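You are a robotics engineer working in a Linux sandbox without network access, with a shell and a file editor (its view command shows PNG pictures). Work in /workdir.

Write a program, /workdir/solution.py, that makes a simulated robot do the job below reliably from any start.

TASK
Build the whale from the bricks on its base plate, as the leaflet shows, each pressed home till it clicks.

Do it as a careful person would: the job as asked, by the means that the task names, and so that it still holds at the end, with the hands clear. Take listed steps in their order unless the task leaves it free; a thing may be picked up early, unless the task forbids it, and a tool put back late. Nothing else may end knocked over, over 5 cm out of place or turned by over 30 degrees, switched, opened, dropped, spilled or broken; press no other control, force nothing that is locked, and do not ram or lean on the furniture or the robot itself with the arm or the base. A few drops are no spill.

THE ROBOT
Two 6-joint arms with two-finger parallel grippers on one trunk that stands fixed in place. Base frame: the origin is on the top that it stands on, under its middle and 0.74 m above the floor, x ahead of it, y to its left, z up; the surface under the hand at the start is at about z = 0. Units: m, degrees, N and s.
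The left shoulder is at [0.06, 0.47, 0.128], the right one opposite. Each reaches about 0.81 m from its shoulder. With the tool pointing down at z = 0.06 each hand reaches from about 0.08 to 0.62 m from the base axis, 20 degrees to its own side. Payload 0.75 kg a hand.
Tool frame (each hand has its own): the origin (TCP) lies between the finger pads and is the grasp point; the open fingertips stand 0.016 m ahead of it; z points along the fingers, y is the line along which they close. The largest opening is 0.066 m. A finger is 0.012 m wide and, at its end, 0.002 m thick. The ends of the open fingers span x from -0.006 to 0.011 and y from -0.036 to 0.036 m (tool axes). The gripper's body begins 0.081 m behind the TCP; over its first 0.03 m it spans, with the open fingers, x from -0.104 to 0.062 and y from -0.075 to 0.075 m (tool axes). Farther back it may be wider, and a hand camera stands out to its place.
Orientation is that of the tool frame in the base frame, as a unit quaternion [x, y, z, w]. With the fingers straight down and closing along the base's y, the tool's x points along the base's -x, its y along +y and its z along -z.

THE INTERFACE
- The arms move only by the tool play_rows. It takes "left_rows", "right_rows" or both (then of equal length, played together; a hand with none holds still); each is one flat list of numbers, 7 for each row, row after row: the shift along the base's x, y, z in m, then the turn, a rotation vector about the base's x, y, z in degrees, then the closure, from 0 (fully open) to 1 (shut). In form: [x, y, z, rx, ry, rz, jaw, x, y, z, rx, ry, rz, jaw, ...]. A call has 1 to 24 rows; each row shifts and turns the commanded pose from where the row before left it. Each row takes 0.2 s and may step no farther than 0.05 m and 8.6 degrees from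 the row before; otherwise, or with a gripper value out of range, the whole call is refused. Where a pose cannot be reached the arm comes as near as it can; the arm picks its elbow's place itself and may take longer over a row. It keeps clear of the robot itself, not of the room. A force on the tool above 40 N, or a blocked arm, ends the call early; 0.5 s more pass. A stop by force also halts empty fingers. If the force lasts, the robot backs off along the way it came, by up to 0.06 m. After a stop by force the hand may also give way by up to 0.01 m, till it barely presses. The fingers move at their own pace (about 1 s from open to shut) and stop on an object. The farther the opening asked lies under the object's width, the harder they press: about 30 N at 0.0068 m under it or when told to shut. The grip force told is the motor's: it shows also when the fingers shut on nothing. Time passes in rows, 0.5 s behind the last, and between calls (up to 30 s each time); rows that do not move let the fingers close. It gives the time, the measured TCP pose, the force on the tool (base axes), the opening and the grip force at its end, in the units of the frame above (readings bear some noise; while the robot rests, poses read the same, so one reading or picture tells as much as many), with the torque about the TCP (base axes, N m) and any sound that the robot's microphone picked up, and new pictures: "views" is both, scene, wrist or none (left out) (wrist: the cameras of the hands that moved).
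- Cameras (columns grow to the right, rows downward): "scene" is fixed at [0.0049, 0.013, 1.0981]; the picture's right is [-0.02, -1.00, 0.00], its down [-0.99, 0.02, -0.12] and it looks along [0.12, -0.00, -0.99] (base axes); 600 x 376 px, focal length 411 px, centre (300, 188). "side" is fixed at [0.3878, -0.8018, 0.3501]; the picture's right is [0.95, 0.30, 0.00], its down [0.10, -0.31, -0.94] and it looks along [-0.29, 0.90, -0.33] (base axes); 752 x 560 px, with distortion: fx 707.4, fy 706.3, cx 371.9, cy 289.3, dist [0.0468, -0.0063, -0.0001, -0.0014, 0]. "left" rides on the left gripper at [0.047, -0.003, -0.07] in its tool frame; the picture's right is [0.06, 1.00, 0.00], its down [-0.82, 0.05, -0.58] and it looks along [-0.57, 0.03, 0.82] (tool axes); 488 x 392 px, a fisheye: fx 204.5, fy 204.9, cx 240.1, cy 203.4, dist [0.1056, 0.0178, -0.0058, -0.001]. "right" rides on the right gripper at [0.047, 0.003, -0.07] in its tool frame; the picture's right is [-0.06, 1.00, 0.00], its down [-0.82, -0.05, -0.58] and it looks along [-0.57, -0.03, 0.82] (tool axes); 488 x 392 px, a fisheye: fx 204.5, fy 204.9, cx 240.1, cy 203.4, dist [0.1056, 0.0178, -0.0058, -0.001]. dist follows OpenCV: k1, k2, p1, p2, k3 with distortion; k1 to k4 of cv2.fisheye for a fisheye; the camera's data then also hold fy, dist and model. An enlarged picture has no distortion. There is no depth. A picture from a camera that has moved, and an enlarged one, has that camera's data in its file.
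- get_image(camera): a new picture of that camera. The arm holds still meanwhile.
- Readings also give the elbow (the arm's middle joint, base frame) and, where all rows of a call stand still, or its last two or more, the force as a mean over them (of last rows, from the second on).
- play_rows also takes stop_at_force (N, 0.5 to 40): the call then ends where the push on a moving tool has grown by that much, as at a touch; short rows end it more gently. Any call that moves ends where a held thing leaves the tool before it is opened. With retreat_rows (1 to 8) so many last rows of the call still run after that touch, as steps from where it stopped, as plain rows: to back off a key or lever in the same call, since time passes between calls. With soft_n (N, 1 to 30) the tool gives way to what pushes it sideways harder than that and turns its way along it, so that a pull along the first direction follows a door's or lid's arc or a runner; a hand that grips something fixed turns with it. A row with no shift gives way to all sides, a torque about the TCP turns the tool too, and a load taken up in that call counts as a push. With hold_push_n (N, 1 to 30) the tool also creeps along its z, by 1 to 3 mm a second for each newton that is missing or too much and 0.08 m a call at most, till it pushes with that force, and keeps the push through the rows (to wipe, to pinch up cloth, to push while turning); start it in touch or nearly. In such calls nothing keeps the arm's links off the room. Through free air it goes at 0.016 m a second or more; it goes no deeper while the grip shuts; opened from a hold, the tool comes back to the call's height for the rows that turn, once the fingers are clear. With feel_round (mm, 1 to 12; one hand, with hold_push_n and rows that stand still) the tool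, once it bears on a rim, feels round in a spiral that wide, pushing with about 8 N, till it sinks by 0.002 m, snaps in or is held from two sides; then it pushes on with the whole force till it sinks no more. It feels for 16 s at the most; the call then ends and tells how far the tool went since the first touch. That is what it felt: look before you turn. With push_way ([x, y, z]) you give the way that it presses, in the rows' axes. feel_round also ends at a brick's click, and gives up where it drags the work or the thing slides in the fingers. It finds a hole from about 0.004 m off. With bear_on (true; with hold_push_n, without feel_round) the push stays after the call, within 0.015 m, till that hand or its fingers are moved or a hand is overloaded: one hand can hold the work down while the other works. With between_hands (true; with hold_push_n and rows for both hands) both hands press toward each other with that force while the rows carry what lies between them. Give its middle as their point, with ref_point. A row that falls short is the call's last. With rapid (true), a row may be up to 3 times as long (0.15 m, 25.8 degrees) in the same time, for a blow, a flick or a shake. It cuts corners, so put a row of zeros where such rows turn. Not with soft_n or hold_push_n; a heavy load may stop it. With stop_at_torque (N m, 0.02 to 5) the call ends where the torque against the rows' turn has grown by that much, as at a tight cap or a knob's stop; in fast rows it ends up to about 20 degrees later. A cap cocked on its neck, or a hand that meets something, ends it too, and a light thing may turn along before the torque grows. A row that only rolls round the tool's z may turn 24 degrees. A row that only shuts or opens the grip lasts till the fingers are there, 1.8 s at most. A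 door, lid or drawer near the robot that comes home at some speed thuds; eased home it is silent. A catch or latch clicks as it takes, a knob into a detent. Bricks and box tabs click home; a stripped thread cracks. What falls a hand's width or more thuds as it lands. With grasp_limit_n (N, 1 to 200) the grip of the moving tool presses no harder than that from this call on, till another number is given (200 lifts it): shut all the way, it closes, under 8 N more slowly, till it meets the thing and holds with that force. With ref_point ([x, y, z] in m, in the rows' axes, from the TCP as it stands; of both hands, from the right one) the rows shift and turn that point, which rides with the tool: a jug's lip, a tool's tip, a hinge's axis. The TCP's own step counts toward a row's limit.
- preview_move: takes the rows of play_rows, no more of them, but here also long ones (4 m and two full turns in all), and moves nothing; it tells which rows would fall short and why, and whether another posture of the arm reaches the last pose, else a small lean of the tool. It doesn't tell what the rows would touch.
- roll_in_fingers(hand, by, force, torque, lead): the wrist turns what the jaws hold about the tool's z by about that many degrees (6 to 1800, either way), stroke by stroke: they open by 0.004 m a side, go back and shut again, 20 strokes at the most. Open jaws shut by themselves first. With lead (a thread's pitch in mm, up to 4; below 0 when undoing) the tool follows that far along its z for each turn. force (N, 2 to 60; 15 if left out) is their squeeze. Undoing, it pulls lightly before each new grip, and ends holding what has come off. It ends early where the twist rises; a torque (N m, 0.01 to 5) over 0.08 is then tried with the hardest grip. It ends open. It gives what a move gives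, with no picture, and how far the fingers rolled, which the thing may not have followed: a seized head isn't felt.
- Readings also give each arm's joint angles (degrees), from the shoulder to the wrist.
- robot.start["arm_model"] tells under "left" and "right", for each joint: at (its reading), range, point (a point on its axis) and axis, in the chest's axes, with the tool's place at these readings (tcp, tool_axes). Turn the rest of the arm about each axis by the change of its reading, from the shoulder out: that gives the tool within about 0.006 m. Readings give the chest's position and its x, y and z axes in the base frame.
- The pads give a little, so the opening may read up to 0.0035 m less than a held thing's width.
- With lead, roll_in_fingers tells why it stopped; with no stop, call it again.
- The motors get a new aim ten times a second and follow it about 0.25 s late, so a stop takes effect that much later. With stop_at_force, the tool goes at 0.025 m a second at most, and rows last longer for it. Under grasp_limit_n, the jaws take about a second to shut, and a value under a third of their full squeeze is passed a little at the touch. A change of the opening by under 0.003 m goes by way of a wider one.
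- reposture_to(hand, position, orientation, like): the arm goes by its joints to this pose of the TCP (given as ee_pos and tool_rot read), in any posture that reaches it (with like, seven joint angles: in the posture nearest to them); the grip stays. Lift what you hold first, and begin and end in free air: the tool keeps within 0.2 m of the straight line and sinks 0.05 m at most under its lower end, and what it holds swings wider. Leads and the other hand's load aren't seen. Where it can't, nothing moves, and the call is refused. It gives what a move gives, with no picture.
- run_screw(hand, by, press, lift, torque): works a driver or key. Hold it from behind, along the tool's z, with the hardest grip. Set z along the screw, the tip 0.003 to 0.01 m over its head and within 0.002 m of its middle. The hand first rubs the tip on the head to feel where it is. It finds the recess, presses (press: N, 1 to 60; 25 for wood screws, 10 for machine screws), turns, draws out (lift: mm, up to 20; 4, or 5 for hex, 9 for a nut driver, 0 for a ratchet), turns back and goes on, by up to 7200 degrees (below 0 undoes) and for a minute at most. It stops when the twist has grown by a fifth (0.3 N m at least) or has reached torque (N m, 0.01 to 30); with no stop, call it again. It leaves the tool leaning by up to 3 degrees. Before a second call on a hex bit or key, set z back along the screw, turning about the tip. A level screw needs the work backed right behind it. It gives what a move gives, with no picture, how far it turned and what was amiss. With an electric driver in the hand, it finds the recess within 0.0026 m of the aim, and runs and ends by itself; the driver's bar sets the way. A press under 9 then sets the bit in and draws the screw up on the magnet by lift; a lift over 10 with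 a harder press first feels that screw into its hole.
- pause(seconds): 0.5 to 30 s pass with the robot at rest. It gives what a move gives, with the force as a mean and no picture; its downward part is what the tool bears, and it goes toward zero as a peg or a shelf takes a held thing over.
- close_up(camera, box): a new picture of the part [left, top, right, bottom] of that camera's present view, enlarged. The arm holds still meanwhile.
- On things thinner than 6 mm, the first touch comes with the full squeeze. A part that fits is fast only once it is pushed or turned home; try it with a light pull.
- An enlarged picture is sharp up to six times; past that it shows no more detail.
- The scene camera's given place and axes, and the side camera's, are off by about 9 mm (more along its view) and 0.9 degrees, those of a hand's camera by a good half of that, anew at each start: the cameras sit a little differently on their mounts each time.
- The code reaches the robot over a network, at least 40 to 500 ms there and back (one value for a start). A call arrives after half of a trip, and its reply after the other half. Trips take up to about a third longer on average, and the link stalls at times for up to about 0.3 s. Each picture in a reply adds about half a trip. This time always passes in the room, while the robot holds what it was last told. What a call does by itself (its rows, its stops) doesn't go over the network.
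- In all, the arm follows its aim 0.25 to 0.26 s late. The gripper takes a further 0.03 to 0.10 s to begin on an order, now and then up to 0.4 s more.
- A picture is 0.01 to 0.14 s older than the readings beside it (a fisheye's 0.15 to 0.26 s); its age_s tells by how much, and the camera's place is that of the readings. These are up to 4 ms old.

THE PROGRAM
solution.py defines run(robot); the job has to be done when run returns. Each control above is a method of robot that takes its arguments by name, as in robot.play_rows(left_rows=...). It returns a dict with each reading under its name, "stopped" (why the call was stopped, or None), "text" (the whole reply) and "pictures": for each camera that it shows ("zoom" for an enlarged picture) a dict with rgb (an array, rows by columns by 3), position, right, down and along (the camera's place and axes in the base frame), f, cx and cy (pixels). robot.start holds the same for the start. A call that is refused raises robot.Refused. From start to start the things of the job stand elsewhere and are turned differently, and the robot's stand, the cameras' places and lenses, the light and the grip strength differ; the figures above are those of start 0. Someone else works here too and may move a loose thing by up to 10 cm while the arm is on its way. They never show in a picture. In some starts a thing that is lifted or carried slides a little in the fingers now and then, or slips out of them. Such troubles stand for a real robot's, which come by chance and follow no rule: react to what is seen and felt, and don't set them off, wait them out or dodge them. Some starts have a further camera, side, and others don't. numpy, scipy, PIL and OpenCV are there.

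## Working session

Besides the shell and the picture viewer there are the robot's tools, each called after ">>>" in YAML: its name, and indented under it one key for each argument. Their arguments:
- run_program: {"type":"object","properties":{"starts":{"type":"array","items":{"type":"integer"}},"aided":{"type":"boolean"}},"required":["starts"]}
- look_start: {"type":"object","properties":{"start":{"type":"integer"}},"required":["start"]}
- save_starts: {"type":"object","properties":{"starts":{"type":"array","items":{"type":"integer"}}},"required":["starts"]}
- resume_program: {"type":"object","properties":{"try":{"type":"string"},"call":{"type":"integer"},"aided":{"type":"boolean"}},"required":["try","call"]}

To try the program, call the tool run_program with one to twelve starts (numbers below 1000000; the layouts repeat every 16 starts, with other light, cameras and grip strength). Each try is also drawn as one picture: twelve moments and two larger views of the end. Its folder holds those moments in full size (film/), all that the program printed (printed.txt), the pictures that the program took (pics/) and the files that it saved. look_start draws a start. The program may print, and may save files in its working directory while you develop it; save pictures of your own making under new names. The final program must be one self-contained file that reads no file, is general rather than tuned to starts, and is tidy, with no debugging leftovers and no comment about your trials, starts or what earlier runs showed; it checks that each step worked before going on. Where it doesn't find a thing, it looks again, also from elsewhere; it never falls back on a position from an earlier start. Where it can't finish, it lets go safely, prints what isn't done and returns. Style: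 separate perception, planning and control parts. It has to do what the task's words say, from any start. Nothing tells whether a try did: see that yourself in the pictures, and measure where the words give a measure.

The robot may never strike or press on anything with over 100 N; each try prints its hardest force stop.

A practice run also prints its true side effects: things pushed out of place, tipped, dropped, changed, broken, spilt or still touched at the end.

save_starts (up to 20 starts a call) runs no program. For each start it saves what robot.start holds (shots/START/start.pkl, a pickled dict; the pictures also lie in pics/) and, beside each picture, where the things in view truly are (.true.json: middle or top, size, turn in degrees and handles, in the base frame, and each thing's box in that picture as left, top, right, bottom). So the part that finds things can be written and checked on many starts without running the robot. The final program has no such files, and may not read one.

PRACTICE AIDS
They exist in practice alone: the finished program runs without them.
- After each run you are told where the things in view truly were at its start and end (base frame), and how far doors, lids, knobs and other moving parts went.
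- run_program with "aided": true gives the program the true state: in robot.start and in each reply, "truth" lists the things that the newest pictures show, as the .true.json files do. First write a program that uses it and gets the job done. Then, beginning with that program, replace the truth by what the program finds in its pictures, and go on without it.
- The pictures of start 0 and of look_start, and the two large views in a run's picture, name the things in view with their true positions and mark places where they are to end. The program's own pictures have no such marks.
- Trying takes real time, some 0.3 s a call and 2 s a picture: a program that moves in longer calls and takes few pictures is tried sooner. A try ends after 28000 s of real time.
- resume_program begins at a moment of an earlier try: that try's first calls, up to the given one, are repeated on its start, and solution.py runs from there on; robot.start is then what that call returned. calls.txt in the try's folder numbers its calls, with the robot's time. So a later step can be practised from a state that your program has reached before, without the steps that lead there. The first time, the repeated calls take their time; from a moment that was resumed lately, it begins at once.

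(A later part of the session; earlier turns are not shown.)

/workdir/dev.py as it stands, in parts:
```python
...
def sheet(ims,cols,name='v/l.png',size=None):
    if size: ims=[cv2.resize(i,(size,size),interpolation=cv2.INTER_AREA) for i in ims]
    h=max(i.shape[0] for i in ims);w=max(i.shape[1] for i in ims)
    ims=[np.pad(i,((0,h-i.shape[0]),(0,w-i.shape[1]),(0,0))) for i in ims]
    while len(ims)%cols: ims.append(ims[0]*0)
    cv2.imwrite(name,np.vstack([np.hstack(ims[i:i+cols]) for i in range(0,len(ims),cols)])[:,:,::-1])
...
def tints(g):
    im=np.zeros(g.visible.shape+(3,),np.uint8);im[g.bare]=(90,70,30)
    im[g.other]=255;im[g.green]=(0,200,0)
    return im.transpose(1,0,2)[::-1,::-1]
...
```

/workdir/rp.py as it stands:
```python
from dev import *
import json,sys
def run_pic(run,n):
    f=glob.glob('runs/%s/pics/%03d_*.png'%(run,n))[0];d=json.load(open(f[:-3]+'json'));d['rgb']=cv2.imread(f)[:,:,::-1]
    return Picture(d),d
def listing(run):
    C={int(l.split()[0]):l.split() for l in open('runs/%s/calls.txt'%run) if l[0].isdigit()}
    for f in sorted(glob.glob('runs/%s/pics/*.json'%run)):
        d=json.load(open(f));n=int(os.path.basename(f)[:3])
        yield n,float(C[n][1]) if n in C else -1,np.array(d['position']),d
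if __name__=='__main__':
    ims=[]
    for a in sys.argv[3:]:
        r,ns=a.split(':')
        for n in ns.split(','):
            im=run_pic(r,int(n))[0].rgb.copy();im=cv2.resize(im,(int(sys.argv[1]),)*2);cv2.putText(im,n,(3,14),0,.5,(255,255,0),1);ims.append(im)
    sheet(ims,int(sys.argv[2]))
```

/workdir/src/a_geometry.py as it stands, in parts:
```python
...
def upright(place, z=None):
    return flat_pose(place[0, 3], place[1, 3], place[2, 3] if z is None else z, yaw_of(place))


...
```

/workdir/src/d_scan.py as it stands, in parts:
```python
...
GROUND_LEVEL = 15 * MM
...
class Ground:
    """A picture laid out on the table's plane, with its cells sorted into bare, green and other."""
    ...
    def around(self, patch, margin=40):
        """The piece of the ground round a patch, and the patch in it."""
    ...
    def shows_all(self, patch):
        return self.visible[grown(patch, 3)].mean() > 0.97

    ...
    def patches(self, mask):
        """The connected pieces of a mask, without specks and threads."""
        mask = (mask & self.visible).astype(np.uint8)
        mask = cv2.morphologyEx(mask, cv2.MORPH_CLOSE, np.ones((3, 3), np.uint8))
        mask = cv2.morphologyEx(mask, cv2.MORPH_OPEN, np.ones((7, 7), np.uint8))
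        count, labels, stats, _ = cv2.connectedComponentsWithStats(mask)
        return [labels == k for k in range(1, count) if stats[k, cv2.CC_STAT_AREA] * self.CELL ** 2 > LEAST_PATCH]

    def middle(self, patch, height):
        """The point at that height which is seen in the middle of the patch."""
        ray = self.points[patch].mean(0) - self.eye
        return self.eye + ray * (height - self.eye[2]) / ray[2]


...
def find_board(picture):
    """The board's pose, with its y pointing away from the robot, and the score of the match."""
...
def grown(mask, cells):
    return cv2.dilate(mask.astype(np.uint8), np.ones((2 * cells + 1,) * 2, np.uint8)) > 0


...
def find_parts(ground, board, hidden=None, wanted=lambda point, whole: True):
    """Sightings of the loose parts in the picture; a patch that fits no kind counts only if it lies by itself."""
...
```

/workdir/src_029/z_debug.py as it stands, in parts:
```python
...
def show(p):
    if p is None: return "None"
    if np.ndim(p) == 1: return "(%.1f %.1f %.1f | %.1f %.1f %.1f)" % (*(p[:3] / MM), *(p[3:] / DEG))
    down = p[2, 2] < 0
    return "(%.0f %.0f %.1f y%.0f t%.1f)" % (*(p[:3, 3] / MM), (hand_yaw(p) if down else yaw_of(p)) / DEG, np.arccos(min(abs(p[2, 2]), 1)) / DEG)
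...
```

```bash
cd /workdir && cat > t43.py <<'E'
from rp import *
for run in ('030_start92','030_start91'):
    print(run)
    for n,t,p,d in listing(run):
        if (run.endswith('92') and 110<=n<=205) or (run.endswith('91') and 130<=n<=190): print(n,round(t),d.get('camera',''),p.round(3),os.path.basename(glob.glob('runs/%s/pics/%03d_*.png'%(run,n))[0]))
E
OMP_NUM_THREADS=1 python3 t43.py | awk '{printf "%s ; ", $0; if (NR%2==0) print ""}' | head -90; python3 rp.py 440 3 030_start92:148,153,176 030_start91:182,186; ls runs/030_start92 runs/030_start92/pics | head -20
```

```text
030_start92 ; 111 213  [0.17 0.05 0.11] 111_zoom.png ; 
114 223  [0.3  0.01 0.14] 114_zoom.png ; 116 225  [0.31 0.02 0.13] 116_zoom.png ; 
118 228  [0.31 0.02 0.13] 118_zoom.png ; 124 236  [0.31 0.01 0.15] 124_zoom.png ; 
133 268  [0.31 0.01 0.14] 133_zoom.png ; 135 268  [0.25 0.32 0.16] 135_zoom.png ; 
138 269  [0.25 0.32 0.11] 138_zoom.png ; 142 270  [0.25 0.32 0.12] 142_zoom.png ; 
148 308  [0.13 0.09 0.15] 148_zoom.png ; 153 319  [0.14 0.02 0.15] 153_zoom.png ; 
155 320  [ 0.43 -0.19  0.13] 155_zoom.png ; 158 321  [-0.1   0.13  1.03] 158_scene.png ; 
159 321  [-0.1   0.13  1.03] 159_zoom.png ; 160 321  [-0.1   0.13  1.03] 160_zoom.png ; 
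161 321  [-0.1   0.13  1.03] 161_zoom.png ; 162 322  [-0.1   0.13  1.03] 162_zoom.png ; 
163 322  [-0.1   0.13  1.03] 163_zoom.png ; 164 322  [-0.1   0.13  1.03] 164_zoom.png ; 
165 323  [-0.1   0.13  1.03] 165_zoom.png ; 166 323  [-0.1   0.13  1.03] 166_zoom.png ; 
167 356  [-0.1   0.13  1.03] 167_zoom.png ; 168 360  [-0.1   0.13  1.03] 168_zoom.png ; 
169 360  [-0.1   0.13  1.03] 169_zoom.png ; 170 366  [-0.1   0.13  1.03] 170_zoom.png ; 
171 370  [-0.1   0.13  1.03] 171_zoom.png ; 172 375  [-0.1   0.13  1.03] 172_zoom.png ; 
176 383  [0.14 0.03 0.15] 176_zoom.png ; 179 384  [-0.1   0.13  1.03] 179_scene.png ; 
180 384  [-0.1   0.13  1.03] 180_zoom.png ; 181 384  [-0.1   0.13  1.03] 181_zoom.png ; 
182 385  [-0.1   0.13  1.03] 182_zoom.png ; 183 385  [-0.1   0.13  1.03] 183_zoom.png ; 
184 385  [-0.1   0.13  1.03] 184_zoom.png ; 185 386  [-0.1   0.13  1.03] 185_zoom.png ; 
186 386  [-0.1   0.13  1.03] 186_zoom.png ; 187 386  [-0.1   0.13  1.03] 187_zoom.png ; 
188 386  [-0.1   0.13  1.03] 188_zoom.png ; 189 387  [-0.1   0.13  1.03] 189_zoom.png ; 
190 420  [-0.1   0.13  1.03] 190_zoom.png ; 191 424  [-0.1   0.13  1.03] 191_zoom.png ; 
192 424  [-0.1   0.13  1.03] 192_zoom.png ; 193 431  [-0.1   0.13  1.03] 193_zoom.png ; 
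197 442  [0.14 0.02 0.15] 197_zoom.png ; 201 454  [0.13 0.17 0.15] 201_zoom.png ; 
204 455  [-0.1   0.13  1.03] 204_scene.png ; 205 455  [-0.1   0.13  1.03] 205_zoom.png ; 
030_start91 ; 130 285  [0.38 0.05 0.13] 130_zoom.png ; 
136 296  [ 0.18 -0.17  0.15] 136_zoom.png ; 139 308  [ 0.18 -0.18  0.1 ] 139_zoom.png ; 
144 322  [ 0.18 -0.18  0.11] 144_zoom.png ; 148 330  [ 0.32 -0.02  0.14] 148_zoom.png ; 
150 333  [ 0.33 -0.02  0.13] 150_zoom.png ; 152 338  [ 0.33 -0.02  0.13] 152_zoom.png ; 
158 390  [ 0.33 -0.02  0.15] 158_zoom.png ; 166 473  [ 0.33 -0.02  0.15] 166_zoom.png ; 
170 475  [0.22 0.51 0.17] 170_zoom.png ; 172 476  [0.22 0.51 0.11] 172_zoom.png ; 
177 478  [0.22 0.51 0.12] 177_zoom.png ; 182 513  [0.17 0.38 0.16] 182_zoom.png ; 
186 524  [0.28 0.39 0.15] 186_zoom.png ; 189 536  [0.39 0.06 0.16] 189_zoom.png ; 
runs/030_start92:
calls.txt
film
film.png
pics
printed.txt
solution.py

runs/030_start92/pics:
000_left.json
000_left.png
000_right.json
000_right.png
000_scene.json
000_scene.png
000_side.json
000_side.png
004_scene.json
004_scene.png
005_zoom.json
```

View /workdir/v/l.png

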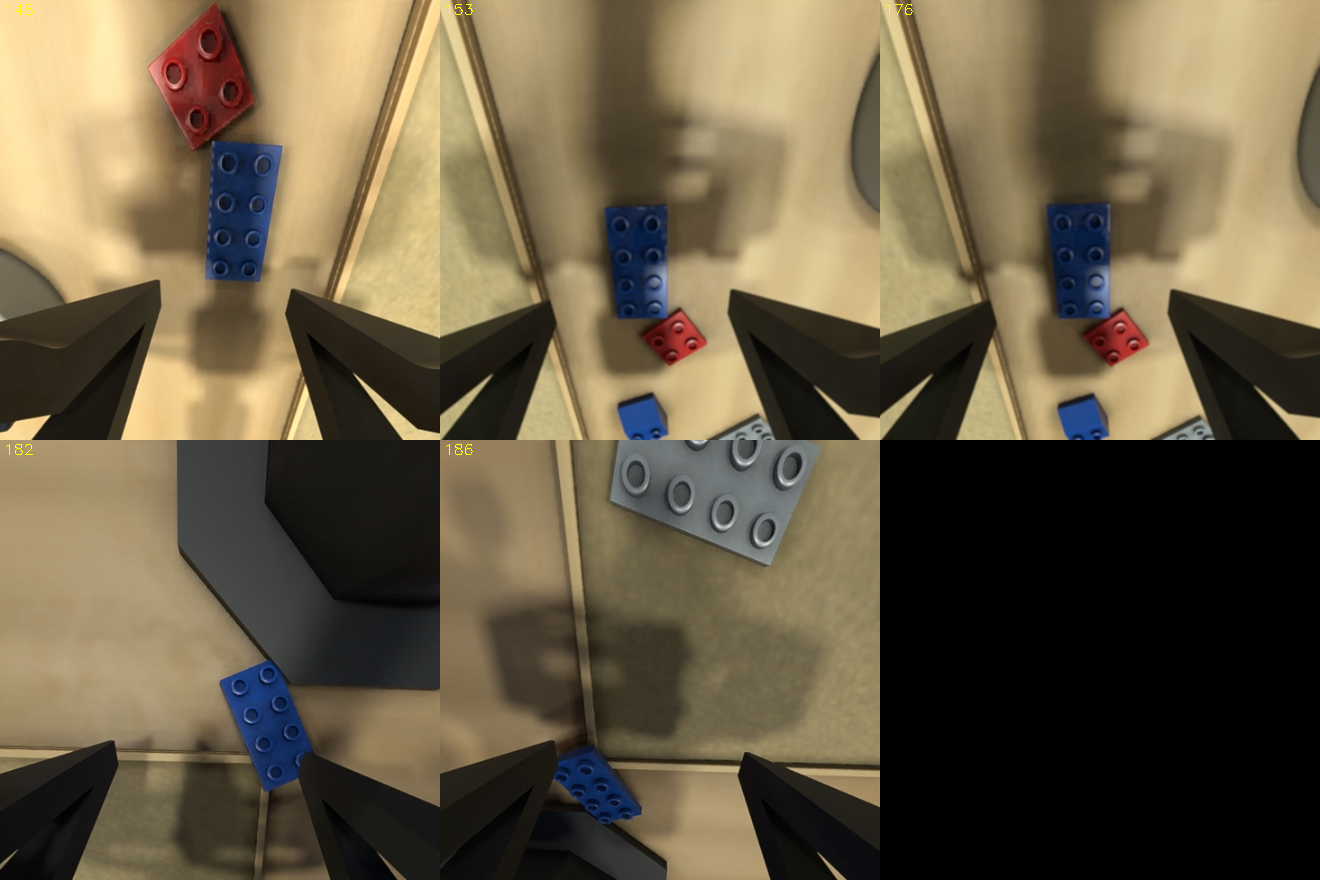

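```bash
cd /workdir && cat src/g_arm.py
```

```text
# =============================================================================
# Control: one arm
# =============================================================================

class Setback(Exception):
    """Something did not go as planned."""


class Ear:
    """Follows the sounds of the bricks: a click as one goes home, a pop as one comes off."""

    def __init__(self):
        self.clicked = False

    def listen(self, reply):
        for line in reply["text"].splitlines():
            if line.startswith("heard") and ("click" in line or "pop" in line):
                self.clicked = line.rfind("click") > line.rfind("pop")
            if "heard" in line: log(line)  #DBG


class Arm:
    """Moves the fingertips of one arm, allowing for the joints' offsets, friction and softness.

    `load` is the kind of part in the fingers and `held` its pose in their frame; `mount` is the camera's.
    """

    PLAY = np.array([0.28, 0.65, 0.35, 0.12, 0.15, 0.3]) * DEG
    FINEST = np.array([0.02, 0.04, 0.04, 0.04, 0.04, 0.1]) * DEG
    STIFFNESS = np.array([43, 265, 227, 10, 37, 10.4])
    SAG = np.array([0, 1.85, 1.8, 0, 0, 0]) * DEG
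    SHOULDER, SHOULDER_AND_WRIST = 1, [1, 3, 4, 5]
    ROW_SHIFT, ROW_TURN, MOST_ROWS = 0.048, 8.4 * DEG, 24

    def __init__(self, robot, side, ear):
        self.robot, self.side, self.ear = robot, side, ear
        self.chain = Chain(robot.start, side)
        self.reach = Reach(self.chain)
        self.calibration = Calibration(self.chain)
        self.lens = Picture(robot.start["pictures"][side])
        self.told_mount = inverse(self.chain.forward(self.chain.home)[0]) @ self.lens.frame
        self.mount = self.told_mount
        self.load = self.held = None
        self.pressing = self.stopped = False
        self._read(robot.start)
        self.aim = self.joints
        self.set_opening(self.opening)

    # --- state ---------------------------------------------------------------

    def _read(self, reply):
        tcp = pose(reply[self.side + "_ee_pos"], Rotation.from_quat(reply[self.side + "_tool_rot"]).as_matrix())
        guess = np.array(reply[self.side + "_joint angles"])[Chain.JOINTS] * DEG
        self.joints = self.chain.solve(tcp @ TCP_TO_TIPS, guess)[0]
        self.opening, self.clock = reply[self.side + "_grip_width"], reply["clock"]
        self.ear.listen(reply)
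        self.force = np.array(reply[self.side + "_force"])  #DBG
        STATE["clock"] = reply["clock"]  #DBG

    def tips_at(self, joints):
        return self.chain.forward(joints + self.calibration.offsets)[0]

    @property
    def tips(self):
        return self.tips_at(self.joints)

    @property
    def camera(self):
        return self.tips @ self.mount

    @property
    def grips_a_part(self):
        return self.closure == 1 and abs(self.opening - 2 * PITCH) < 5 * MM

    def outline(self):
        """Points round the hand and the part in it, in the fingertips' frame."""
        points = hand_points(max(self.opening, (1 - self.closure) * OPEN_WIDTH))
        if self.load is None:
            return points
        return np.r_[points, apply(self.held, np.r_[ring_round(self.load.shape), self.load.shape.corners])]

    def joints_for(self, tips, near):
        offsets = self.calibration.offsets
        return self.chain.solve(tips, near + offsets)[0] - offsets

    def trimmed(self, tips, near):
        """Joint angles that give the place and heading of `tips` by shoulder and wrist alone.

        These joints are the easiest to move by a fraction of a millimetre; the hand leans a little for it.
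        """
        joints, free = near.copy(), np.ix_([0, 1, 2, 5], self.SHOULDER_AND_WRIST)
        for _ in range(2):
            now, jacobian = self.chain.forward(joints + self.calibration.offsets)
            joints[self.SHOULDER_AND_WRIST] += np.linalg.solve(jacobian[free], difference(tips, now)[[0, 1, 2, 5]])
        return joints

    # --- rows ----------------------------------------------------------------

    def _aims(self, path):
        """The motors' aims along a path of joint angles: a turning joint is led by the play that friction leaves."""
        aims, last, lead, idle = [], self.joints, np.zeros(6), np.zeros(6)
        for joints in path:
            turning = np.abs(joints - last) > self.FINEST
            idle = np.where(turning, 0, idle + 1)
            lead = np.where(turning, np.sign(joints - last) * self.PLAY, lead * (idle < 2))
            last = np.where(turning, joints, last)
            aims.append(joints + lead)
        return aims

    def _command(self, aim):
        """The pose to command for an aim: shoulder and elbow sag in proportion to their levers."""
        return self.chain.forward(aim + self.SAG * self.chain.forward(aim)[1][2])[0] @ inverse(TCP_TO_TIPS)

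    def _play(self, aims, pressing=False):
        """Play one row for each aim. In free air, a part of the miss that is left corrects the aim as it is known."""
        places = [self._command(aim) for aim in [self.aim] + aims]
        rows = []
        for here, there in zip(places, places[1:]):
            step = difference(there, here)
            count = 1 + int(max(np.linalg.norm(step[:3]) / self.ROW_SHIFT, np.linalg.norm(step[3:]) / self.ROW_TURN))
            rows += [[*(step[:3] / count), *(step[3:] / count / DEG), self.closure]] * count
        before = (self.joints, self.aim)  #DBG
        self.pressing = False
        for batch in np.array_split(rows, 1 + (len(rows) - 1) // self.MOST_ROWS):
            reply = self.robot.play_rows(**{self.side + "_rows": batch.ravel().tolist()})
            self._read(reply)
            self.aim, self.stopped = self.joints, bool(reply["stopped"])
            if self.stopped:
                raise Setback("the %s arm was stopped: %s" % (self.side, reply["stopped"]))
        self.pressing = pressing
        lead = np.clip(0.4 * (aims[-1] - self.joints), -self.PLAY, self.PLAY)
        self.aim = aims[-1] if pressing else self.joints + lead
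        STATE["moves"].append((self.side, STATE["clock"], before, np.array(aims), self.joints, pressing, self.force))  #DBG
        if self.load is not None and not self.grips_a_part:
            log("opening", self.opening)  #DBG
            raise Setback("the %s slipped out of the fingers" % self.load.name)

    # --- in free air ---------------------------------------------------------

    def follow(self, places, step=0.04):
        """Carry the fingertips through the poses, by straight pieces."""
        path, here = [self.joints], self.tips
        for there in places:
            change = difference(there, here)
            count = 1 + int(max(np.linalg.norm(change[:3]) / step, np.linalg.norm(change[3:]) / (7.5 * DEG)))
            for k in range(1, count + 1):
                path.append(self.joints_for(nudged(here, change * k / count), path[-1]))
            here = there
        self._play(self._aims(path[1:] + [path[-1]] * 2))
        log("  follow %s n%d miss %s F %s" % (self.side, len(path), show(difference(here, self.tips)), self.force))  #DBG

    def rise(self, height):
        self.follow([raised(self.tips, height)], 12 * MM)

    def settle(self, tips, slack):
        """Make up what the fingertips miss of that pose, till their height is within the slack. False if held up."""
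        held_up = 0
        for attempt in range(6):
            miss = difference(self.tips, tips)
            held_up = held_up + 1 if miss[2] > 2.5 * MM else 0
            close = np.linalg.norm(miss[:2]) < 2 * MM and abs(miss[2]) < slack + 0.15 * MM * attempt
            if close or held_up == 2 or miss[2] > 6 * MM or attempt == 5:
                return not held_up
            self._play(self._aims([self.trimmed(tips, self.joints)] * 3))
            log("  trim miss %s" % show(difference(tips, self.tips)))  #DBG

    def set_opening(self, opening):
        """The fingers go to this opening with the next move."""
        self.closure = float(np.clip(1 - opening / OPEN_WIDTH, 0, 1))

    def grip(self, opening):
        """Move the fingers to this opening now; at 0 they shut on whatever is between them."""
        self.set_opening(opening)
        self._play([self.joints])

    # --- in touch ------------------------------------------------------------

    def _give(self, force):
        """How far past their places the joints have to be aimed for the fingertips to push down with that force."""
        jacobian = self.chain.forward(self.joints + self.calibration.offsets)[1]
        return -force * jacobian[2] / self.STIFFNESS * (0, 1, 1, 0, 0, 0)

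    def hop(self, tips, force, lift=3 * MM):
        """Lift clear by the shoulder, shift by the wrist, and come down at `tips` with a light force."""
        goal = self.trimmed(tips, self.joints)
        clear, over = self.joints.copy(), self.trimmed(raised(tips, lift), goal)[self.SHOULDER]
        clear[self.SHOULDER] = min(clear[self.SHOULDER], over)
        above = goal.copy()
        above[self.SHOULDER] = clear[self.SHOULDER]
        aims = self._aims([clear] * (1 + self.pressing) + [above] * 3 + [(above + goal) / 2, goal])
        self._play(aims + [aims[-1] + self._give(force)], pressing=True)
        log("  hop way", (goal - clear) / DEG, "left", (goal - self.joints) / DEG, "F", self.force)  #DBG

    def press(self, force, travel):
        """Push straight down with that force, on a thing that may give way by `travel`."""
        aim = self.trimmed(raised(self.tips, -travel), self.joints) + self._give(force)
        aim[self.SHOULDER] += self.PLAY[self.SHOULDER]
        self._play(list(np.linspace(self.aim, aim, 7)[1:]) + [aim], pressing=True)
        log("  press %.0f F" % force, self.force, "click", self.ear.clicked)  #DBG

    def drag(self, shift, force):
        """Slide the fingertips along the table while they push down with that force."""
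        start, path = self.tips, [self.joints]
        for share in np.linspace(0, 1, 2 + int(np.linalg.norm(shift) / (4 * MM)))[1:]:
            path.append(self.joints_for(pose(share * shift) @ start, path[-1]))
        self._play([aim + self._give(force) for aim in self._aims(path[1:] + path[-1:])], pressing=True)
        log("  drag miss", show(difference(pose(shift) @ start, self.tips)), self.force)  #DBG

    def relax(self):
        """Take the push off, without moving away."""
        if self.pressing:
            self._play(list(np.linspace(self.aim, self.joints, 4)[1:]))

    # --- the hand's camera ---------------------------------------------------

    def look(self, points=None):
        """An enlarged picture of the given points (base frame), or of all that is under the hand."""
        middle, half = self.lens.size * (0.5, 0.36), 122
        if points is not None:
            pixels = self.lens.project(apply(inverse(self.camera), points))
            low, high = np.maximum(pixels.min(0) - 6, 0), np.minimum(pixels.max(0) + 6, self.lens.size)
            half = np.clip((high - low).max() / 2, 42, half)
            middle = np.clip((low + high) / 2, half + 16, self.lens.size - half - 16)
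        reply = self.robot.close_up(camera=self.side, box=[int(v) for v in np.r_[middle - half, middle + half]])
        self.ear.listen(reply)
        picture = Picture(reply["pictures"]["zoom"])
        self.joints = self.chain.solve(picture.frame @ inverse(self.told_mount), self.joints)[0]
        picture.frame = self.camera
        return picture

    def covers(self, margin=0.7 * MM):
        """What the robot itself hides from the hand's camera: its fingers, the part between them and its mast."""
        back = inverse(self.mount)
        covers = [(Fingers(self.opening), back, margin)]
        if self.load is not None:
            covers.append((self.load.body, back @ self.held, margin))
        if np.linalg.norm(self.tips[:2, 3]) < 0.22:
            covers.append((MAST, inverse(self.camera), 4 * MM))
        return covers

    def see_load(self, picture, whale=(), steady=True):
        """See how the part sits in the fingers; it may have slid or swung. The whale's cover may hide some of it."""
        swings = [pose(rotation=rot((0, angle * DEG, 0))) for angle in (0, -14, 14, -28, 28)]
        fit = fit_near(picture, self.load, [inverse(self.mount) @ swing @ self.held for swing in swings],
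                       cover(self.covers()[0], *whale), steady)
        shot("held", picture, (self.load.body, fit))  #DBG
        log("  held %.2f" % fit.score, "slid", show(difference(self.mount @ fit.pose, self.held)), "at", (self.mount @ fit.pose)[:3, 3] / MM)  #DBG
        if fit.score < FAIR_FIT - 0.07:
            raise Setback("the %s is not to be seen in the fingers" % self.load.name)
        self.held = self.mount @ fit.pose

    def learn_from(self, fit, track=None, floor=None):
        """Correct the joints' offsets by a look at a flat thing; returns that thing's pose in the base frame."""
        self.calibration.add(object() if track is None else track, self.joints, self.mount @ fit.pose, floor)
        return self.camera @ fit.pose

    def find_own_fingers(self):
        """Measure where the camera sits on the hand; returns that pose and the score of the match."""
        pictures = []
        for opening in (60 * MM, 30 * MM):
            self.grip(opening)
            span = apply(self.tips, [(0, -0.045, 0), (0, 0.045, 0), (0, 0, -0.02)])
            pictures.append((self.look(span), self.opening))
        place, score = find_fingertips(pictures, inverse(self.told_mount))
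        shot("fingers", pictures[0][0], (Fingers(pictures[0][1]), Fit(place, score)))  #DBG
        log("fingers %.2f" % score, show(difference(inverse(place), self.told_mount)))  #DBG
        return inverse(place), score
```

```bash
cd /workdir && cat > t44.py <<'E'
from rp import *
import copy
def board_of(run):
    p,d=run_pic(run,4); b,s=find_board(p); return upright(b,0.0)
def fingers(d,p):
    return []
ims=[]
for run,ns,mid in (('030_start92',(148,153,201),(0.149,0.069)),('030_start91',(182,186),(0.183,0.417))):
    board=board_of(run); print(run,show(board))
    for n in ns:
        p,d=run_pic(run,n); mid=np.array(mid)
        g=Ground(p,None,[mid-0.19,mid+0.19])
        t=time.time()
        for patch in g.patches(g.other):
            piece,pa=g.around(patch)
            border = grown(pa, 6) & ~grown(pa, 2) & piece.visible
            print('  patch',n,piece.middle(pa,GROUND_LEVEL).round(3),'area %.4f'%(pa.sum()*g.CELL**2),'apart %.2f'%(piece.bare[border].mean()),'whole',piece.shows_all(pa))
        S=find_parts(g,board)
        for s in S: print(n,s,{k.name:round(v[0],2) for k,v in s.guesses.items()})
        ims.append(cv2.resize(tints(g).copy(),(400,400)))
sheet(ims,3)
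E
OMP_NUM_THREADS=1 python3 t44.py
```

```text
030_start92 (340 41 0.0 y-88 t0.0)
  patch 148 [0.14 0.08 0.01] area 0.0028 apart 1.00 whole True
148 blue 2x4 plate 1.07 (152 81 -1.9 y88 t0.2) {'blue 2x4 plate': np.float64(1.07), 'blue 2x4 brick': np.float64(0.47), 'red 2x2 plate': np.float64(0.79), 'blue sloped brick': np.float64(-1.15), 'blue 2x2 brick': np.float64(0.67), 'light blue round brick': np.float64(-0.03), 'white round plate': np.float64(0.58)}
  patch 153 [0.14 0.09 0.01] area 0.0027 apart 1.00 whole True
  patch 153 [0.16 0.2  0.01] area 0.0017 apart 1.00 whole False
  patch 153 [0.07 0.22 0.01] area 0.0006 apart 0.96 whole False
153 ~white round plate 1.24 (66 237 1.6 y37 t0.2) {'red 2x2 plate': np.float64(1.1), 'white round plate': np.float64(1.24)}
153 ~blue sloped brick 1.52 (160 206 -2.5 y-73 t0.4) {'blue 2x4 plate': np.float64(0.87), 'blue 2x4 brick': np.float64(0.53), 'blue sloped brick': np.float64(1.52), 'blue 2x2 brick': np.float64(1.22), 'light blue round brick': np.float64(0.25), 'white round plate': np.float64(0.27)}
153 red 2x2 plate 0.84 (131 132 -3.1 y32 t0.5) {'blue 2x4 plate': np.float64(0.78), 'blue 2x4 brick': np.float64(0.5), 'red 2x2 plate': np.float64(0.84), 'blue sloped brick': np.float64(0.03), 'blue 2x2 brick': np.float64(0.73), 'light blue round brick': np.float64(0.16)}
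  patch 201 [0.14 0.08 0.01] area 0.0028 apart 1.00 whole True
  patch 201 [0.16 0.19 0.01] area 0.0011 apart 1.00 whole True
201 blue sloped brick 1.65 (157 185 -3.2 y-71 t1.2) {'blue sloped brick': np.float64(1.65), 'blue 2x2 brick': np.float64(1.33), 'light blue round brick': np.float64(0.95)}
201 blue 2x4 plate 0.98 (149 79 -2.2 y88 t1.6) {'blue 2x4 plate': np.float64(0.98), 'blue 2x4 brick': np.float64(0.83), 'red 2x2 plate': np.float64(0.79), 'blue sloped brick': np.float64(0.89), 'blue 2x2 brick': np.float64(0.87), 'white round plate': np.float64(0.58)}
030_start91 (332 33 0.0 y-90 t0.0)
  patch 182 [0.25 0.28 0.01] area 0.0028 apart 0.80 whole False
  patch 182 [0.14 0.4  0.01] area 0.0075 apart 0.92 whole False
  patch 182 [0.23 0.48 0.01] area 0.0005 apart 0.89 whole False
  patch 186 [0.16 0.26 0.01] area 0.0019 apart 0.57 whole True
  patch 186 [0.31 0.35 0.01] area 0.0017 apart 1.00 whole False
  patch 186 [0.14 0.4  0.01] area 0.0049 apart 0.70 whole True
  patch 186 [0.11 0.48 0.01] area 0.0007 apart 0.40 whole False
186 ~white 2x4 brick 1.68 (313 356 3.1 y78 t3.8) {'white 2x4 brick': np.float64(1.68), 'white 2x3 brick': np.float64(1.52), 'grey 2x6 plate': np.float64(0.74), 'blue 2x4 plate': np.float64(0.56), 'red 2x2 plate': np.float64(0.74), 'blue 2x4 brick': np.float64(0.93), 'blue sloped brick': np.float64(0.24), 'blue 2x2 brick': np.float64(0.44), 'grey 2x4 plate': np.float64(1.31), 'light blue round brick': np.float64(1.04), 'white round plate': np.float64(0.95)}
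```

View /workdir/v/l.png

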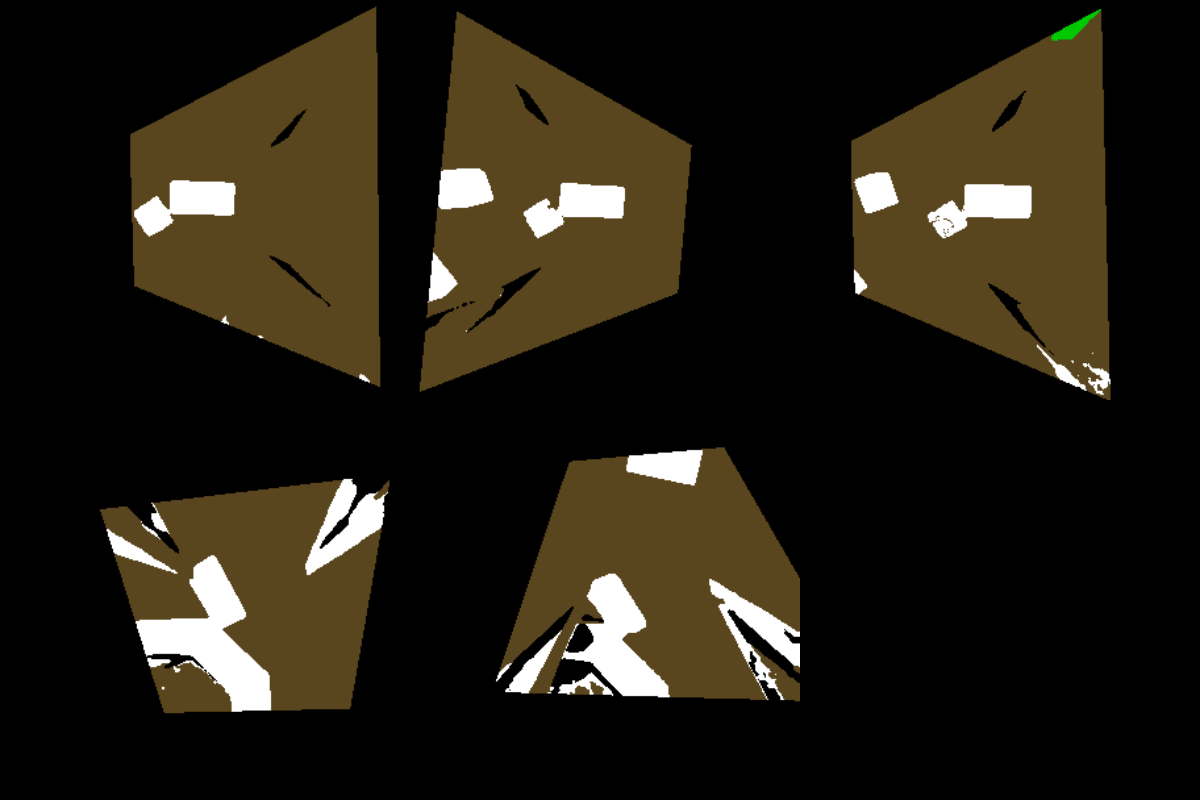

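```bash
cd /workdir && for d in runs/0[2-3]*; do if grep -qE "left the tool|slipped" $d/printed.txt 2>/dev/null; then echo "$d $(grep -cE 'left the tool|slipped' $d/printed.txt) $(grep -E 'left the tool|slipped' $d/printed.txt | head -2 | cut -c10-75 | tr '\n' '|') => $(grep -E 'built|Not placed' $d/printed.txt | cut -c1-50)"; fi; done; ls -d runs/0[2-3]* | wc -l; sed -n 170,185p runs/030_start91/calls.txt | cut -c1-250
```

```text
runs/021_start46 1 the blue 2x2 brick slipped out of the fingers| => Not placed: blue 2x2 brick, grey 2x4 plate, blue s
runs/022_start39 1 the grey 2x6 plate slipped out of the fingers| => 
runs/024_start37 2 the white 2x4 brick slipped out of the fingers|the grey 2x6 plate slipped out of the fingers| => Not placed: grey 2x6 plate, blue 2x4 plate, red 2x
runs/025_start62 1 the red 2x2 plate slipped out of the fingers| => The whale is built.
runs/028_start78 2 the blue 2x4 plate slipped out of the fingers|the right arm was stopped: stopped in row 8 (right hand): the held| => The whale is built.
runs/030_start86 1 the right arm was stopped: stopped in row 7 (right hand): the held| => The whale is built.
runs/030_start91 1 the left arm was stopped: stopped in row 14 (left hand): the held | => Not placed: blue 2x4 plate, red 2x2 plate, blue 2x
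runs/030_start92 1 the left arm was stopped: stopped in row 14 (left hand): the held | => Not placed: blue 2x4 plate, red 2x2 plate, blue 2x
67
170 474.7 s close_up
171 475.2 s close_up
172 475.6 s close_up
173 476.1 s close_up
174 476.6 s close_up
175 477.1 s close_up
176 477.6 s close_up
177 478.1 s close_up
178 478.7 s close_up
179 479.2 s close_up
180 508.3 s play_rows
181 508.6 s close_up
182 512.7 s play_rows
183 513.0 s close_up
184 518.4 s play_rows
185 524.0 s play_rows
```

```bash
cd /workdir && cat src/a_geometry.py | sed -n 1,335p
```

```text
"""Builds the whale of the leaflet from loose bricks, with two arms.

Perception  fits the known forms of the parts to the edges in the pictures. The overhead camera maps the table;
            the hands' cameras identify each part and measure it, in the fingers too, against the base plate.
Planning    chooses the arm, the grasp and the route, and a spot to hand a part over where no arm can do it alone.
Control     takes a part, sets it lightly on the studs until it is seen to lie right, and presses it until it is
            heard to click and seen to be down. After a setback it looks again and goes on from where the part is.
"""

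import copy
import itertools

import cv2
import numpy as np
from scipy.spatial.transform import Rotation

# =============================================================================
# Geometry: poses are 4x4 matrices, lengths are metres, angles are radians
# =============================================================================

MM = 1e-3
DEG = np.pi / 180


def unit(v):
    v = np.asarray(v, float)
    return v / np.maximum(np.linalg.norm(v, axis=-1, keepdims=True), 1e-12)


def wrap(angle, period=2 * np.pi):
    return (angle + period / 2) % period - period / 2


def rot(vector):
    return cv2.Rodrigues(np.asarray(vector, float))[0]


def rotvec(matrix):
    return Rotation.from_matrix(matrix).as_rotvec()


def pose(position=(0, 0, 0), rotation=None):
    out = np.eye(4)
    out[:3, 3] = position
    if rotation is not None:
        out[:3, :3] = rotation
    return out


def flat_pose(x, y, z, yaw=0.0):
    return pose((x, y, z), rot((0, 0, yaw)))


def inverse(p):
    return pose(-p[:3, :3].T @ p[:3, 3], p[:3, :3].T)


def apply(p, points):
    return np.asarray(points, float) @ p[:3, :3].T + p[:3, 3]


def yaw_of(p):
    return np.arctan2(p[1, 0], p[0, 0])


def tilt_of(p):
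    return np.arccos(np.clip(p[2, 2], -1, 1))


def nudged(p, step):
    """The pose shifted by step[:3] and turned about its own origin by step[3:] (outer axes)."""
    return pose(p[:3, 3] + step[:3], rot(step[3:]) @ p[:3, :3])


def difference(a, b):
    """The step that nudges pose b onto pose a."""
    return np.r_[a[:3, 3] - b[:3, 3], rotvec(a[:3, :3] @ b[:3, :3].T)]


def raised(place, height):
    return pose((0, 0, height)) @ place


def upright(place, z=None):
    return flat_pose(place[0, 3], place[1, 3], place[2, 3] if z is None else z, yaw_of(place))


def circle(count):
    """Points evenly round the unit circle, and its tangents there."""
    angles = (np.arange(count) + 0.5) * 2 * np.pi / count
    c, s, zero = np.cos(angles), np.sin(angles), np.zeros(count)
    return np.c_[c, s, zero], np.c_[-s, c, zero]


def alike(a, b, distance, turn=3 * DEG):
    """Whether two poses agree in their place on the table and in their heading."""
    step = difference(a, b)
    return np.linalg.norm(step[:2]) < distance and abs(step[5]) < turn


# =============================================================================
# The things on the table, and the leaflet
# =============================================================================

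PITCH = 16 * MM
BRICK_H = 19.2 * MM
PLATE_H = 6.4 * MM
STUD_H = 4.2 * MM
STUD_R = 4.8 * MM
HOLE_R = 2.9 * MM
SLOPE_LIP = 7.0 * MM
SEAM = 0.25 * MM


class Shape:
    """A part's form. Origin: middle of its foot; x: its length; a slope falls towards +x."""

    def __init__(self, columns, rows, height, form="box"):
        self.columns, self.rows, self.height, self.form = columns, rows, height, form
        self.half = np.array([columns, rows]) * PITCH / 2 - SEAM
        self.symmetry = 2 * np.pi if form == "slope" else np.pi / 2 if columns == rows else np.pi
        self.studs = PITCH * np.array([(i - (columns - 1) / 2, j - (rows - 1) / 2)
                                       for i in range(1 if form == "slope" else columns)
                                       for j in range(rows)])
        a, b = self.half
        if form == "round":
            angles = np.arange(24) * np.pi / 12
            ring = a * np.c_[np.cos(angles), np.sin(angles)]
            self.outline = ring
            self.corners = np.r_[np.c_[ring, np.zeros(24)], np.c_[ring, np.full(24, height)]]
            self.planes = np.r_[np.c_[ring / a, np.zeros(24), np.full(24, a)],
                                [[0, 0, 1, height], [0, 0, -1, 0]]]
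            self.lines = []
            return
        section = [(-a, 0), (a, 0), (a, height), (-a, height)]
        if form == "slope":
            section[2:3] = [(a, SLOPE_LIP), (0, height)]
        n = len(section)
        self.outline = np.array([(-a, -b), (a, -b), (a, b), (-a, b)])
        self.corners = np.array([(x, y, z) for y in (-b, b) for x, z in section])
        planes, self.lines = [], []
        for k in range(n):
            p, q = self.corners[k], self.corners[(k + 1) % n]
            normal = unit((q[2] - p[2], 0, p[0] - q[0]))
            planes.append(np.r_[normal, normal @ p])
            across = np.array([0, 2 * b, 0])
            self.lines += [(p, q, k, n), (p + across, q + across, k, n + 1), (p, p + across, k, (k - 1) % n)]
        self.planes = np.array(planes + [(0, -1, 0, b), (0, 1, 0, b)])

    def edges(self, eye, spacing):
        """Points on the edges that face the eye, their tangents and their kind (0 body, 1 hole, 2 stud)."""
        points, tangents, kinds = [], [], []

        def add(p, t, kind):
            points.append(p)
            tangents.append(np.broadcast_to(t, p.shape))
            kinds.append(np.full(len(p), kind))

        facing = self.planes[:, :3] @ eye > self.planes[:, 3]
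        for p, q, one, other in self.lines:
            if facing[one] or facing[other]:
                count = max(2, int(np.linalg.norm(q - p) / spacing))
                add(p + ((np.arange(count) + 0.5) / count)[:, None] * (q - p), unit(q - p), 0)
        if self.form == "round":
            radial, along = circle(int(2 * np.pi * self.half[0] / spacing))
            near = radial @ eye > self.half[0]
            for level, seen in ((self.height, near | facing[-2]), (0, near | facing[-1])):
                add(radial[seen] * self.half[0] + (0, 0, level), along[seen], 0)
        if eye[2] > self.height + STUD_H:
            radial, along = circle(max(10, int(2 * np.pi * HOLE_R / spacing)))
            centres = np.c_[self.studs, np.full(len(self.studs), self.height)]
            near = (unit((eye - centres) * (1, 1, 0)) @ radial.T).ravel()
            centres = np.repeat(centres, len(radial), 0)
            radial, along = (np.tile(v, (len(self.studs), 1)) for v in (radial, along))
            add(centres + radial * HOLE_R + (0, 0, STUD_H), along, 1)
            add((centres + radial * STUD_R)[near > 0.1], along[near > 0.1], 2)
            add((centres + radial * (STUD_R - 0.1 * MM) + (0, 0, STUD_H - 0.4 * MM))[near < -0.1],
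                along[near < -0.1], 2)
        return np.concatenate(points), np.concatenate(tangents), np.concatenate(kinds)

    def hides(self, eye, points, margin=-0.2 * MM):
        """Which of the points this part, grown by the margin, hides from the eye."""
        hidden = convex_hides(self.planes, eye, points, margin)
        top = self.height + STUD_H + margin
        low = np.flatnonzero(~hidden & (points[:, 2] < top - 0.3 * MM))
        if len(low) and eye[2] > top:
            p = points[low]
            slant = (eye - p)[:, :2] / (eye[2] - p[:, 2:])
            start = p[:, :2] + slant * np.maximum(self.height - p[:, 2:], 0)
            run = p[:, :2] + slant * (top - p[:, 2:]) - start
            offset = self.studs[None] - start[:, None]
            share = np.clip((offset * run[:, None]).sum(2) / ((run ** 2).sum(1)[:, None] + 1e-12), 0, 1)
            gap = ((offset - share[..., None] * run[:, None]) ** 2).sum(2)
            hidden[low] = gap.min(1) < (STUD_R + margin) ** 2
        return hidden


def ring_round(shape, spacing=6 * MM):
    """Points round the foot of a part."""
    if shape.form == "round":
        return circle(int(2 * np.pi * shape.half[0] / spacing))[0] * shape.half[0]
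    corners = np.c_[shape.outline, np.zeros(4)]
    return np.concatenate([np.linspace(p, q, int(np.linalg.norm(q - p) / spacing), endpoint=False)
                           for p, q in zip(corners, np.roll(corners, 1, 0))])


def surroundings(place, shape, margin):
    """The corners of a box round a part."""
    low, high = np.r_[-shape.half - margin, 0], np.r_[shape.half + margin, shape.height + STUD_H]
    return apply(place, list(itertools.product(*zip(low, high))))


def convex_hides(planes, eye, points, margin):
    """Which sight lines from the points to the eye cross the solid planes[:, :3] @ p <= planes[:, 3]."""
    room = planes[:, 3] + margin - points @ planes[:, :3].T
    rate = (eye - points) @ planes[:, :3].T
    share = room / np.where(np.abs(rate) < 1e-12, 1e-12, rate)
    enter = np.where(rate < 0, share, 0).max(1)
    leave = np.where(rate >= 0, share, 1).min(1)
    return np.maximum(enter, 0) < np.minimum(leave, 1)


class Body:
    """Parts that are fixed to each other: a list of (shape, pose in the body's frame)."""

    def __init__(self, members):
        self.members = list(members)

    def hides(self, eye, points, margin=-0.2 * MM):
        hidden = np.zeros(len(points), bool)
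        for shape, place in self.members:
            back = inverse(place)
            hidden[~hidden] = shape.hides(apply(back, eye), apply(back, points[~hidden]), margin)
        return hidden

    def edges(self, eye, spacing):
        """The members' edges, without what they hide of each other."""
        found = []
        for shape, place in self.members:
            p, t, kind = shape.edges(apply(inverse(place), eye), spacing)
            found.append((apply(place, p), t @ place[:3, :3].T, kind))
        points, tangents, kinds = (np.concatenate(x) for x in zip(*found))
        seen = ~self.hides(eye, points + unit(eye - points) * 0.1 * MM)
        return points[seen], tangents[seen], kinds[seen]

    def contains(self, points):
        return np.any([(apply(inverse(place), points) @ shape.planes[:, :3].T < shape.planes[:, 3]).all(1)
                       for shape, place in self.members], 0)

    def corners(self):
        return np.concatenate([apply(place, shape.corners) for shape, place in self.members])

    def studs(self):
        """The feet of all studs, covered or not."""
        return np.concatenate([apply(place, np.c_[shape.studs, np.full(len(shape.studs), shape.height)])
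                               for shape, place in self.members])


def single(shape):
    return Body([(shape, np.eye(4))])


# The lower end of the robot's camera mast, as a pile of cylinders in the base frame.
MAST = Body((Shape(size, size, top, "round"), pose((x, 0, 0))) for x, size, top in ((0, 6, 0.065), (-0.006, 4, 0.15)))


class Board:
    """The building board: a shallow tray with a rim. Origin: middle of its foot; x: its length."""

    HALF = np.array([400 * MM, 135 * MM])
    FLOOR, RIM_TOP, RIM_WIDTH = 8 * MM, 14 * MM, 5 * MM
    SIGNS = np.array([(-1, -1), (1, -1), (1, 1), (-1, 1)])

    def corners(self):
        return np.c_[self.SIGNS * self.HALF, np.full(4, self.RIM_TOP)]

    def edges(self, eye, spacing):
        """The rim's upper edges; from close by, also those of its foot that face the eye."""
        points, tangents = [], []
        for inset, level, facing in ((0, self.RIM_TOP, 0), (self.RIM_WIDTH, self.RIM_TOP, 0),
                                     (0, 0.0, 1), (self.RIM_WIDTH, self.FLOOR, -1)):
            ring = np.c_[self.SIGNS * (self.HALF - inset), np.full(4, level)]
            for p, q in zip(ring, np.roll(ring, 1, 0)):
                if facing == 0 or (eye[2] < 0.6 and facing * np.cross(q - p, eye - p)[2] > 0):
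                    points.append(np.linspace(p, q, int(np.linalg.norm(q - p) / spacing)))
                    tangents.append(np.broadcast_to(unit(q - p), points[-1].shape))
        points = np.concatenate(points)
        return points, np.concatenate(tangents), np.zeros(len(points), int)


class Kind:
    """A sort of part."""

    def __init__(self, colour, name, shape):
        self.colour, self.name, self.shape, self.body = colour, colour + " " + name, shape, single(shape)


BASE_PLATE = Kind("green", "base plate", Shape(10, 6, PLATE_H))
WHITE_2X3 = Kind("white", "2x3 brick", Shape(3, 2, BRICK_H))
WHITE_2X4 = Kind("white", "2x4 brick", Shape(4, 2, BRICK_H))
GREY_2X6 = Kind("grey", "2x6 plate", Shape(6, 2, PLATE_H))
GREY_2X4 = Kind("grey", "2x4 plate", Shape(4, 2, PLATE_H))
WHITE_ROUND = Kind("white", "round plate", Shape(2, 2, PLATE_H, "round"))
RED_2X2 = Kind("red", "2x2 plate", Shape(2, 2, PLATE_H))
BLUE_PLATE = Kind("blue", "2x4 plate", Shape(4, 2, PLATE_H))
BLUE_2X4 = Kind("blue", "2x4 brick", Shape(4, 2, BRICK_H))
BLUE_2X2 = Kind("blue", "2x2 brick", Shape(2, 2, BRICK_H))
BLUE_SLOPE = Kind("blue", "sloped brick", Shape(2, 2, BRICK_H, "slope"))
BLUE_ROUND = Kind("light blue", "round brick", Shape(2, 2, BRICK_H, "round"))


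class Step:
    """A part and its seat on the base plate: its middle's column, the plates' heights under it, its turn."""

    def __init__(self, kind, column, level, turn=0):
        self.kind = kind
        self.seat = flat_pose((column - 4.5) * PITCH, 0, level * PLATE_H, turn * DEG)


# The whale in the leaflet's order. Every part is centred across the base plate; the tail is at column 1.
LEAFLET = [
    Step(WHITE_2X4, 6.5, 1), Step(WHITE_2X3, 3.0, 1),
    Step(GREY_2X6, 5.5, 4, 90),
    Step(BLUE_PLATE, 2.5, 4), Step(RED_2X2, 7.5, 4),
    Step(BLUE_2X4, 6.5, 5),
    Step(BLUE_SLOPE, 3.5, 5, 180), Step(BLUE_2X2, 1.5, 5),
    Step(GREY_2X4, 1.5, 8, 90),
    Step(BLUE_SLOPE, 7.5, 8),
    Step(BLUE_ROUND, 5.5, 8),
    Step(WHITE_ROUND, 5.5, 11),
]
LOOSE_KINDS = list(dict.fromkeys(step.kind for step in LEAFLET))
```

```bash
cd /workdir && cat > t45.py <<'E'
from rp import *
ims=[]
for run in sorted(glob.glob('runs/030_*')):
    run=os.path.basename(run);k=0
    for n,t,pos,d in listing(run):
        if pos[2]>0.3 or n<4: continue
        if min(np.linalg.norm(pos[:2]-(0.06,s*0.47)) for s in (1,-1))<0.2 and d['f']<700:
            p,_=run_pic(run,n); s=np.sign(pos[1]); mid=np.array([0.06,0.47*s])
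            g=Ground(p,None,[mid-0.25,mid+0.25])
            r=np.linalg.norm(g.points[...,:2]-mid,axis=2)
            m=g.visible&(r>0.068)&(r<0.082)
            if m.sum()>600:
                print(run,n,m.sum(),np.percentile(g.tints[m],(10,50,90),axis=0).T.round(2).tolist(), 'other radii',[round(float(g.other[g.visible&(abs(r-q)<0.003)].mean()),2) for q in (0.09,0.1,0.11,0.12)])
                k+=1
                if k>=2: break
E
OMP_NUM_THREADS=1 python3 t45.py; python3 - <<'E'
import glob,json,os
import numpy as np
os.chdir('/workdir')
from rp import *
print([(n,round(t),p[:2].round(2).tolist()) for n,t,p,d in listing('030_start94') if p[2]<0.3][:60])
E
```

```text
030_start82 210 1440 [[-0.15, -0.14, -0.05], [0.18, 0.25, 0.29], [-1.54, -0.9, -0.31]] other radii [1.0, 0.84, 0.45, 0.01]
030_start83 217 966 [[-0.24, -0.16, -0.15], [0.26, 0.29, 0.55], [-2.23, -0.96, -0.52]] other radii [0.88, 0.85, 0.17, 0.0]
030_start91 170 929 [[-0.18, -0.11, -0.07], [0.13, 0.24, 0.51], [-2.14, -1.87, -1.2]] other radii [0.76, 0.96, 1.0, 0.39]
030_start91 182 905 [[-0.17, -0.1, -0.07], [0.14, 0.2, 0.33], [-1.85, -1.51, -1.21]] other radii [0.99, 1.0, 0.73, 0.51]
030_start95 51 1310 [[-0.18, -0.17, -0.16], [0.27, 0.28, 0.29], [-1.02, -0.77, -0.29]] other radii [0.86, 0.3, 0.12, 0.14]
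030_start95 58 932 [[-0.17, -0.16, -0.16], [0.28, 0.3, 0.32], [-0.94, -0.7, -0.21]] other radii [0.65, 0.39, 0.14, 0.0]
[(0, -1, [0.3, 0.05]), (20, 44, [0.32, 0.38]), (22, 49, [0.32, 0.38]), (25, 61, [0.33, 0.06]), (27, 67, [0.34, 0.06]), (33, 78, [0.31, -0.32]), (35, 85, [0.31, -0.32]), (38, 89, [0.37, -0.1]), (40, 93, [0.35, -0.1]), (43, 100, [0.34, -0.11]), (45, 103, [0.28, -0.04]), (55, 122, [0.27, -0.08]), (59, 133, [0.28, 0.15]), (62, 137, [0.28, 0.15]), (66, 152, [0.28, 0.15]), (70, 160, [0.14, 0.01]), (82, 177, [0.13, -0.09]), (84, 180, [0.14, -0.09]), (89, 195, [0.14, -0.09]), (91, 200, [0.33, -0.1]), (93, 202, [0.32, -0.09]), (96, 205, [0.32, -0.09]), (98, 209, [0.32, -0.09]), (104, 220, [0.32, -0.09]), (109, 233, [0.09, 0.2]), (111, 237, [0.08, 0.19]), (116, 242, [0.09, 0.19]), (118, 247, [0.31, 0.06]), (120, 251, [0.31, 0.06]), (123, 256, [0.31, 0.06]), (128, 262, [0.31, 0.06]), (132, 269, [0.38, -0.28]), (134, 271, [0.39, -0.29]), (139, 286, [0.38, -0.29]), (141, 288, [0.27, -0.03]), (143, 291, [0.28, -0.03]), (145, 292, [0.28, -0.03]), (151, 303, [0.28, -0.03]), (160, 316, [0.28, -0.03]), (163, 325, [0.41, 0.14]), (166, 331, [0.41, 0.14]), (171, 336, [0.41, 0.14]), (173, 341, [0.32, 0.06]), (175, 344, [0.31, 0.06]), (178, 350, [0.31, 0.06]), (180, 352, [0.31, 0.06]), (182, 355, [0.31, 0.06]), (184, 356, [0.31, 0.06]), (189, 366, [0.31, 0.06]), (193, 372, [0.31, -0.38]), (195, 377, [0.32, -0.37]), (199, 382, [0.32, -0.38]), (201, 384, [0.32, -0.11]), (204, 393, [0.32, -0.11]), (206, 400, [0.32, -0.11]), (208, 403, [0.32, -0.11]), (213, 410, [0.32, -0.11]), (215, 412, [0.23, -0.29]), (218, 420, [0.23, -0.29]), (222, 427, [0.24, -0.29])]
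```

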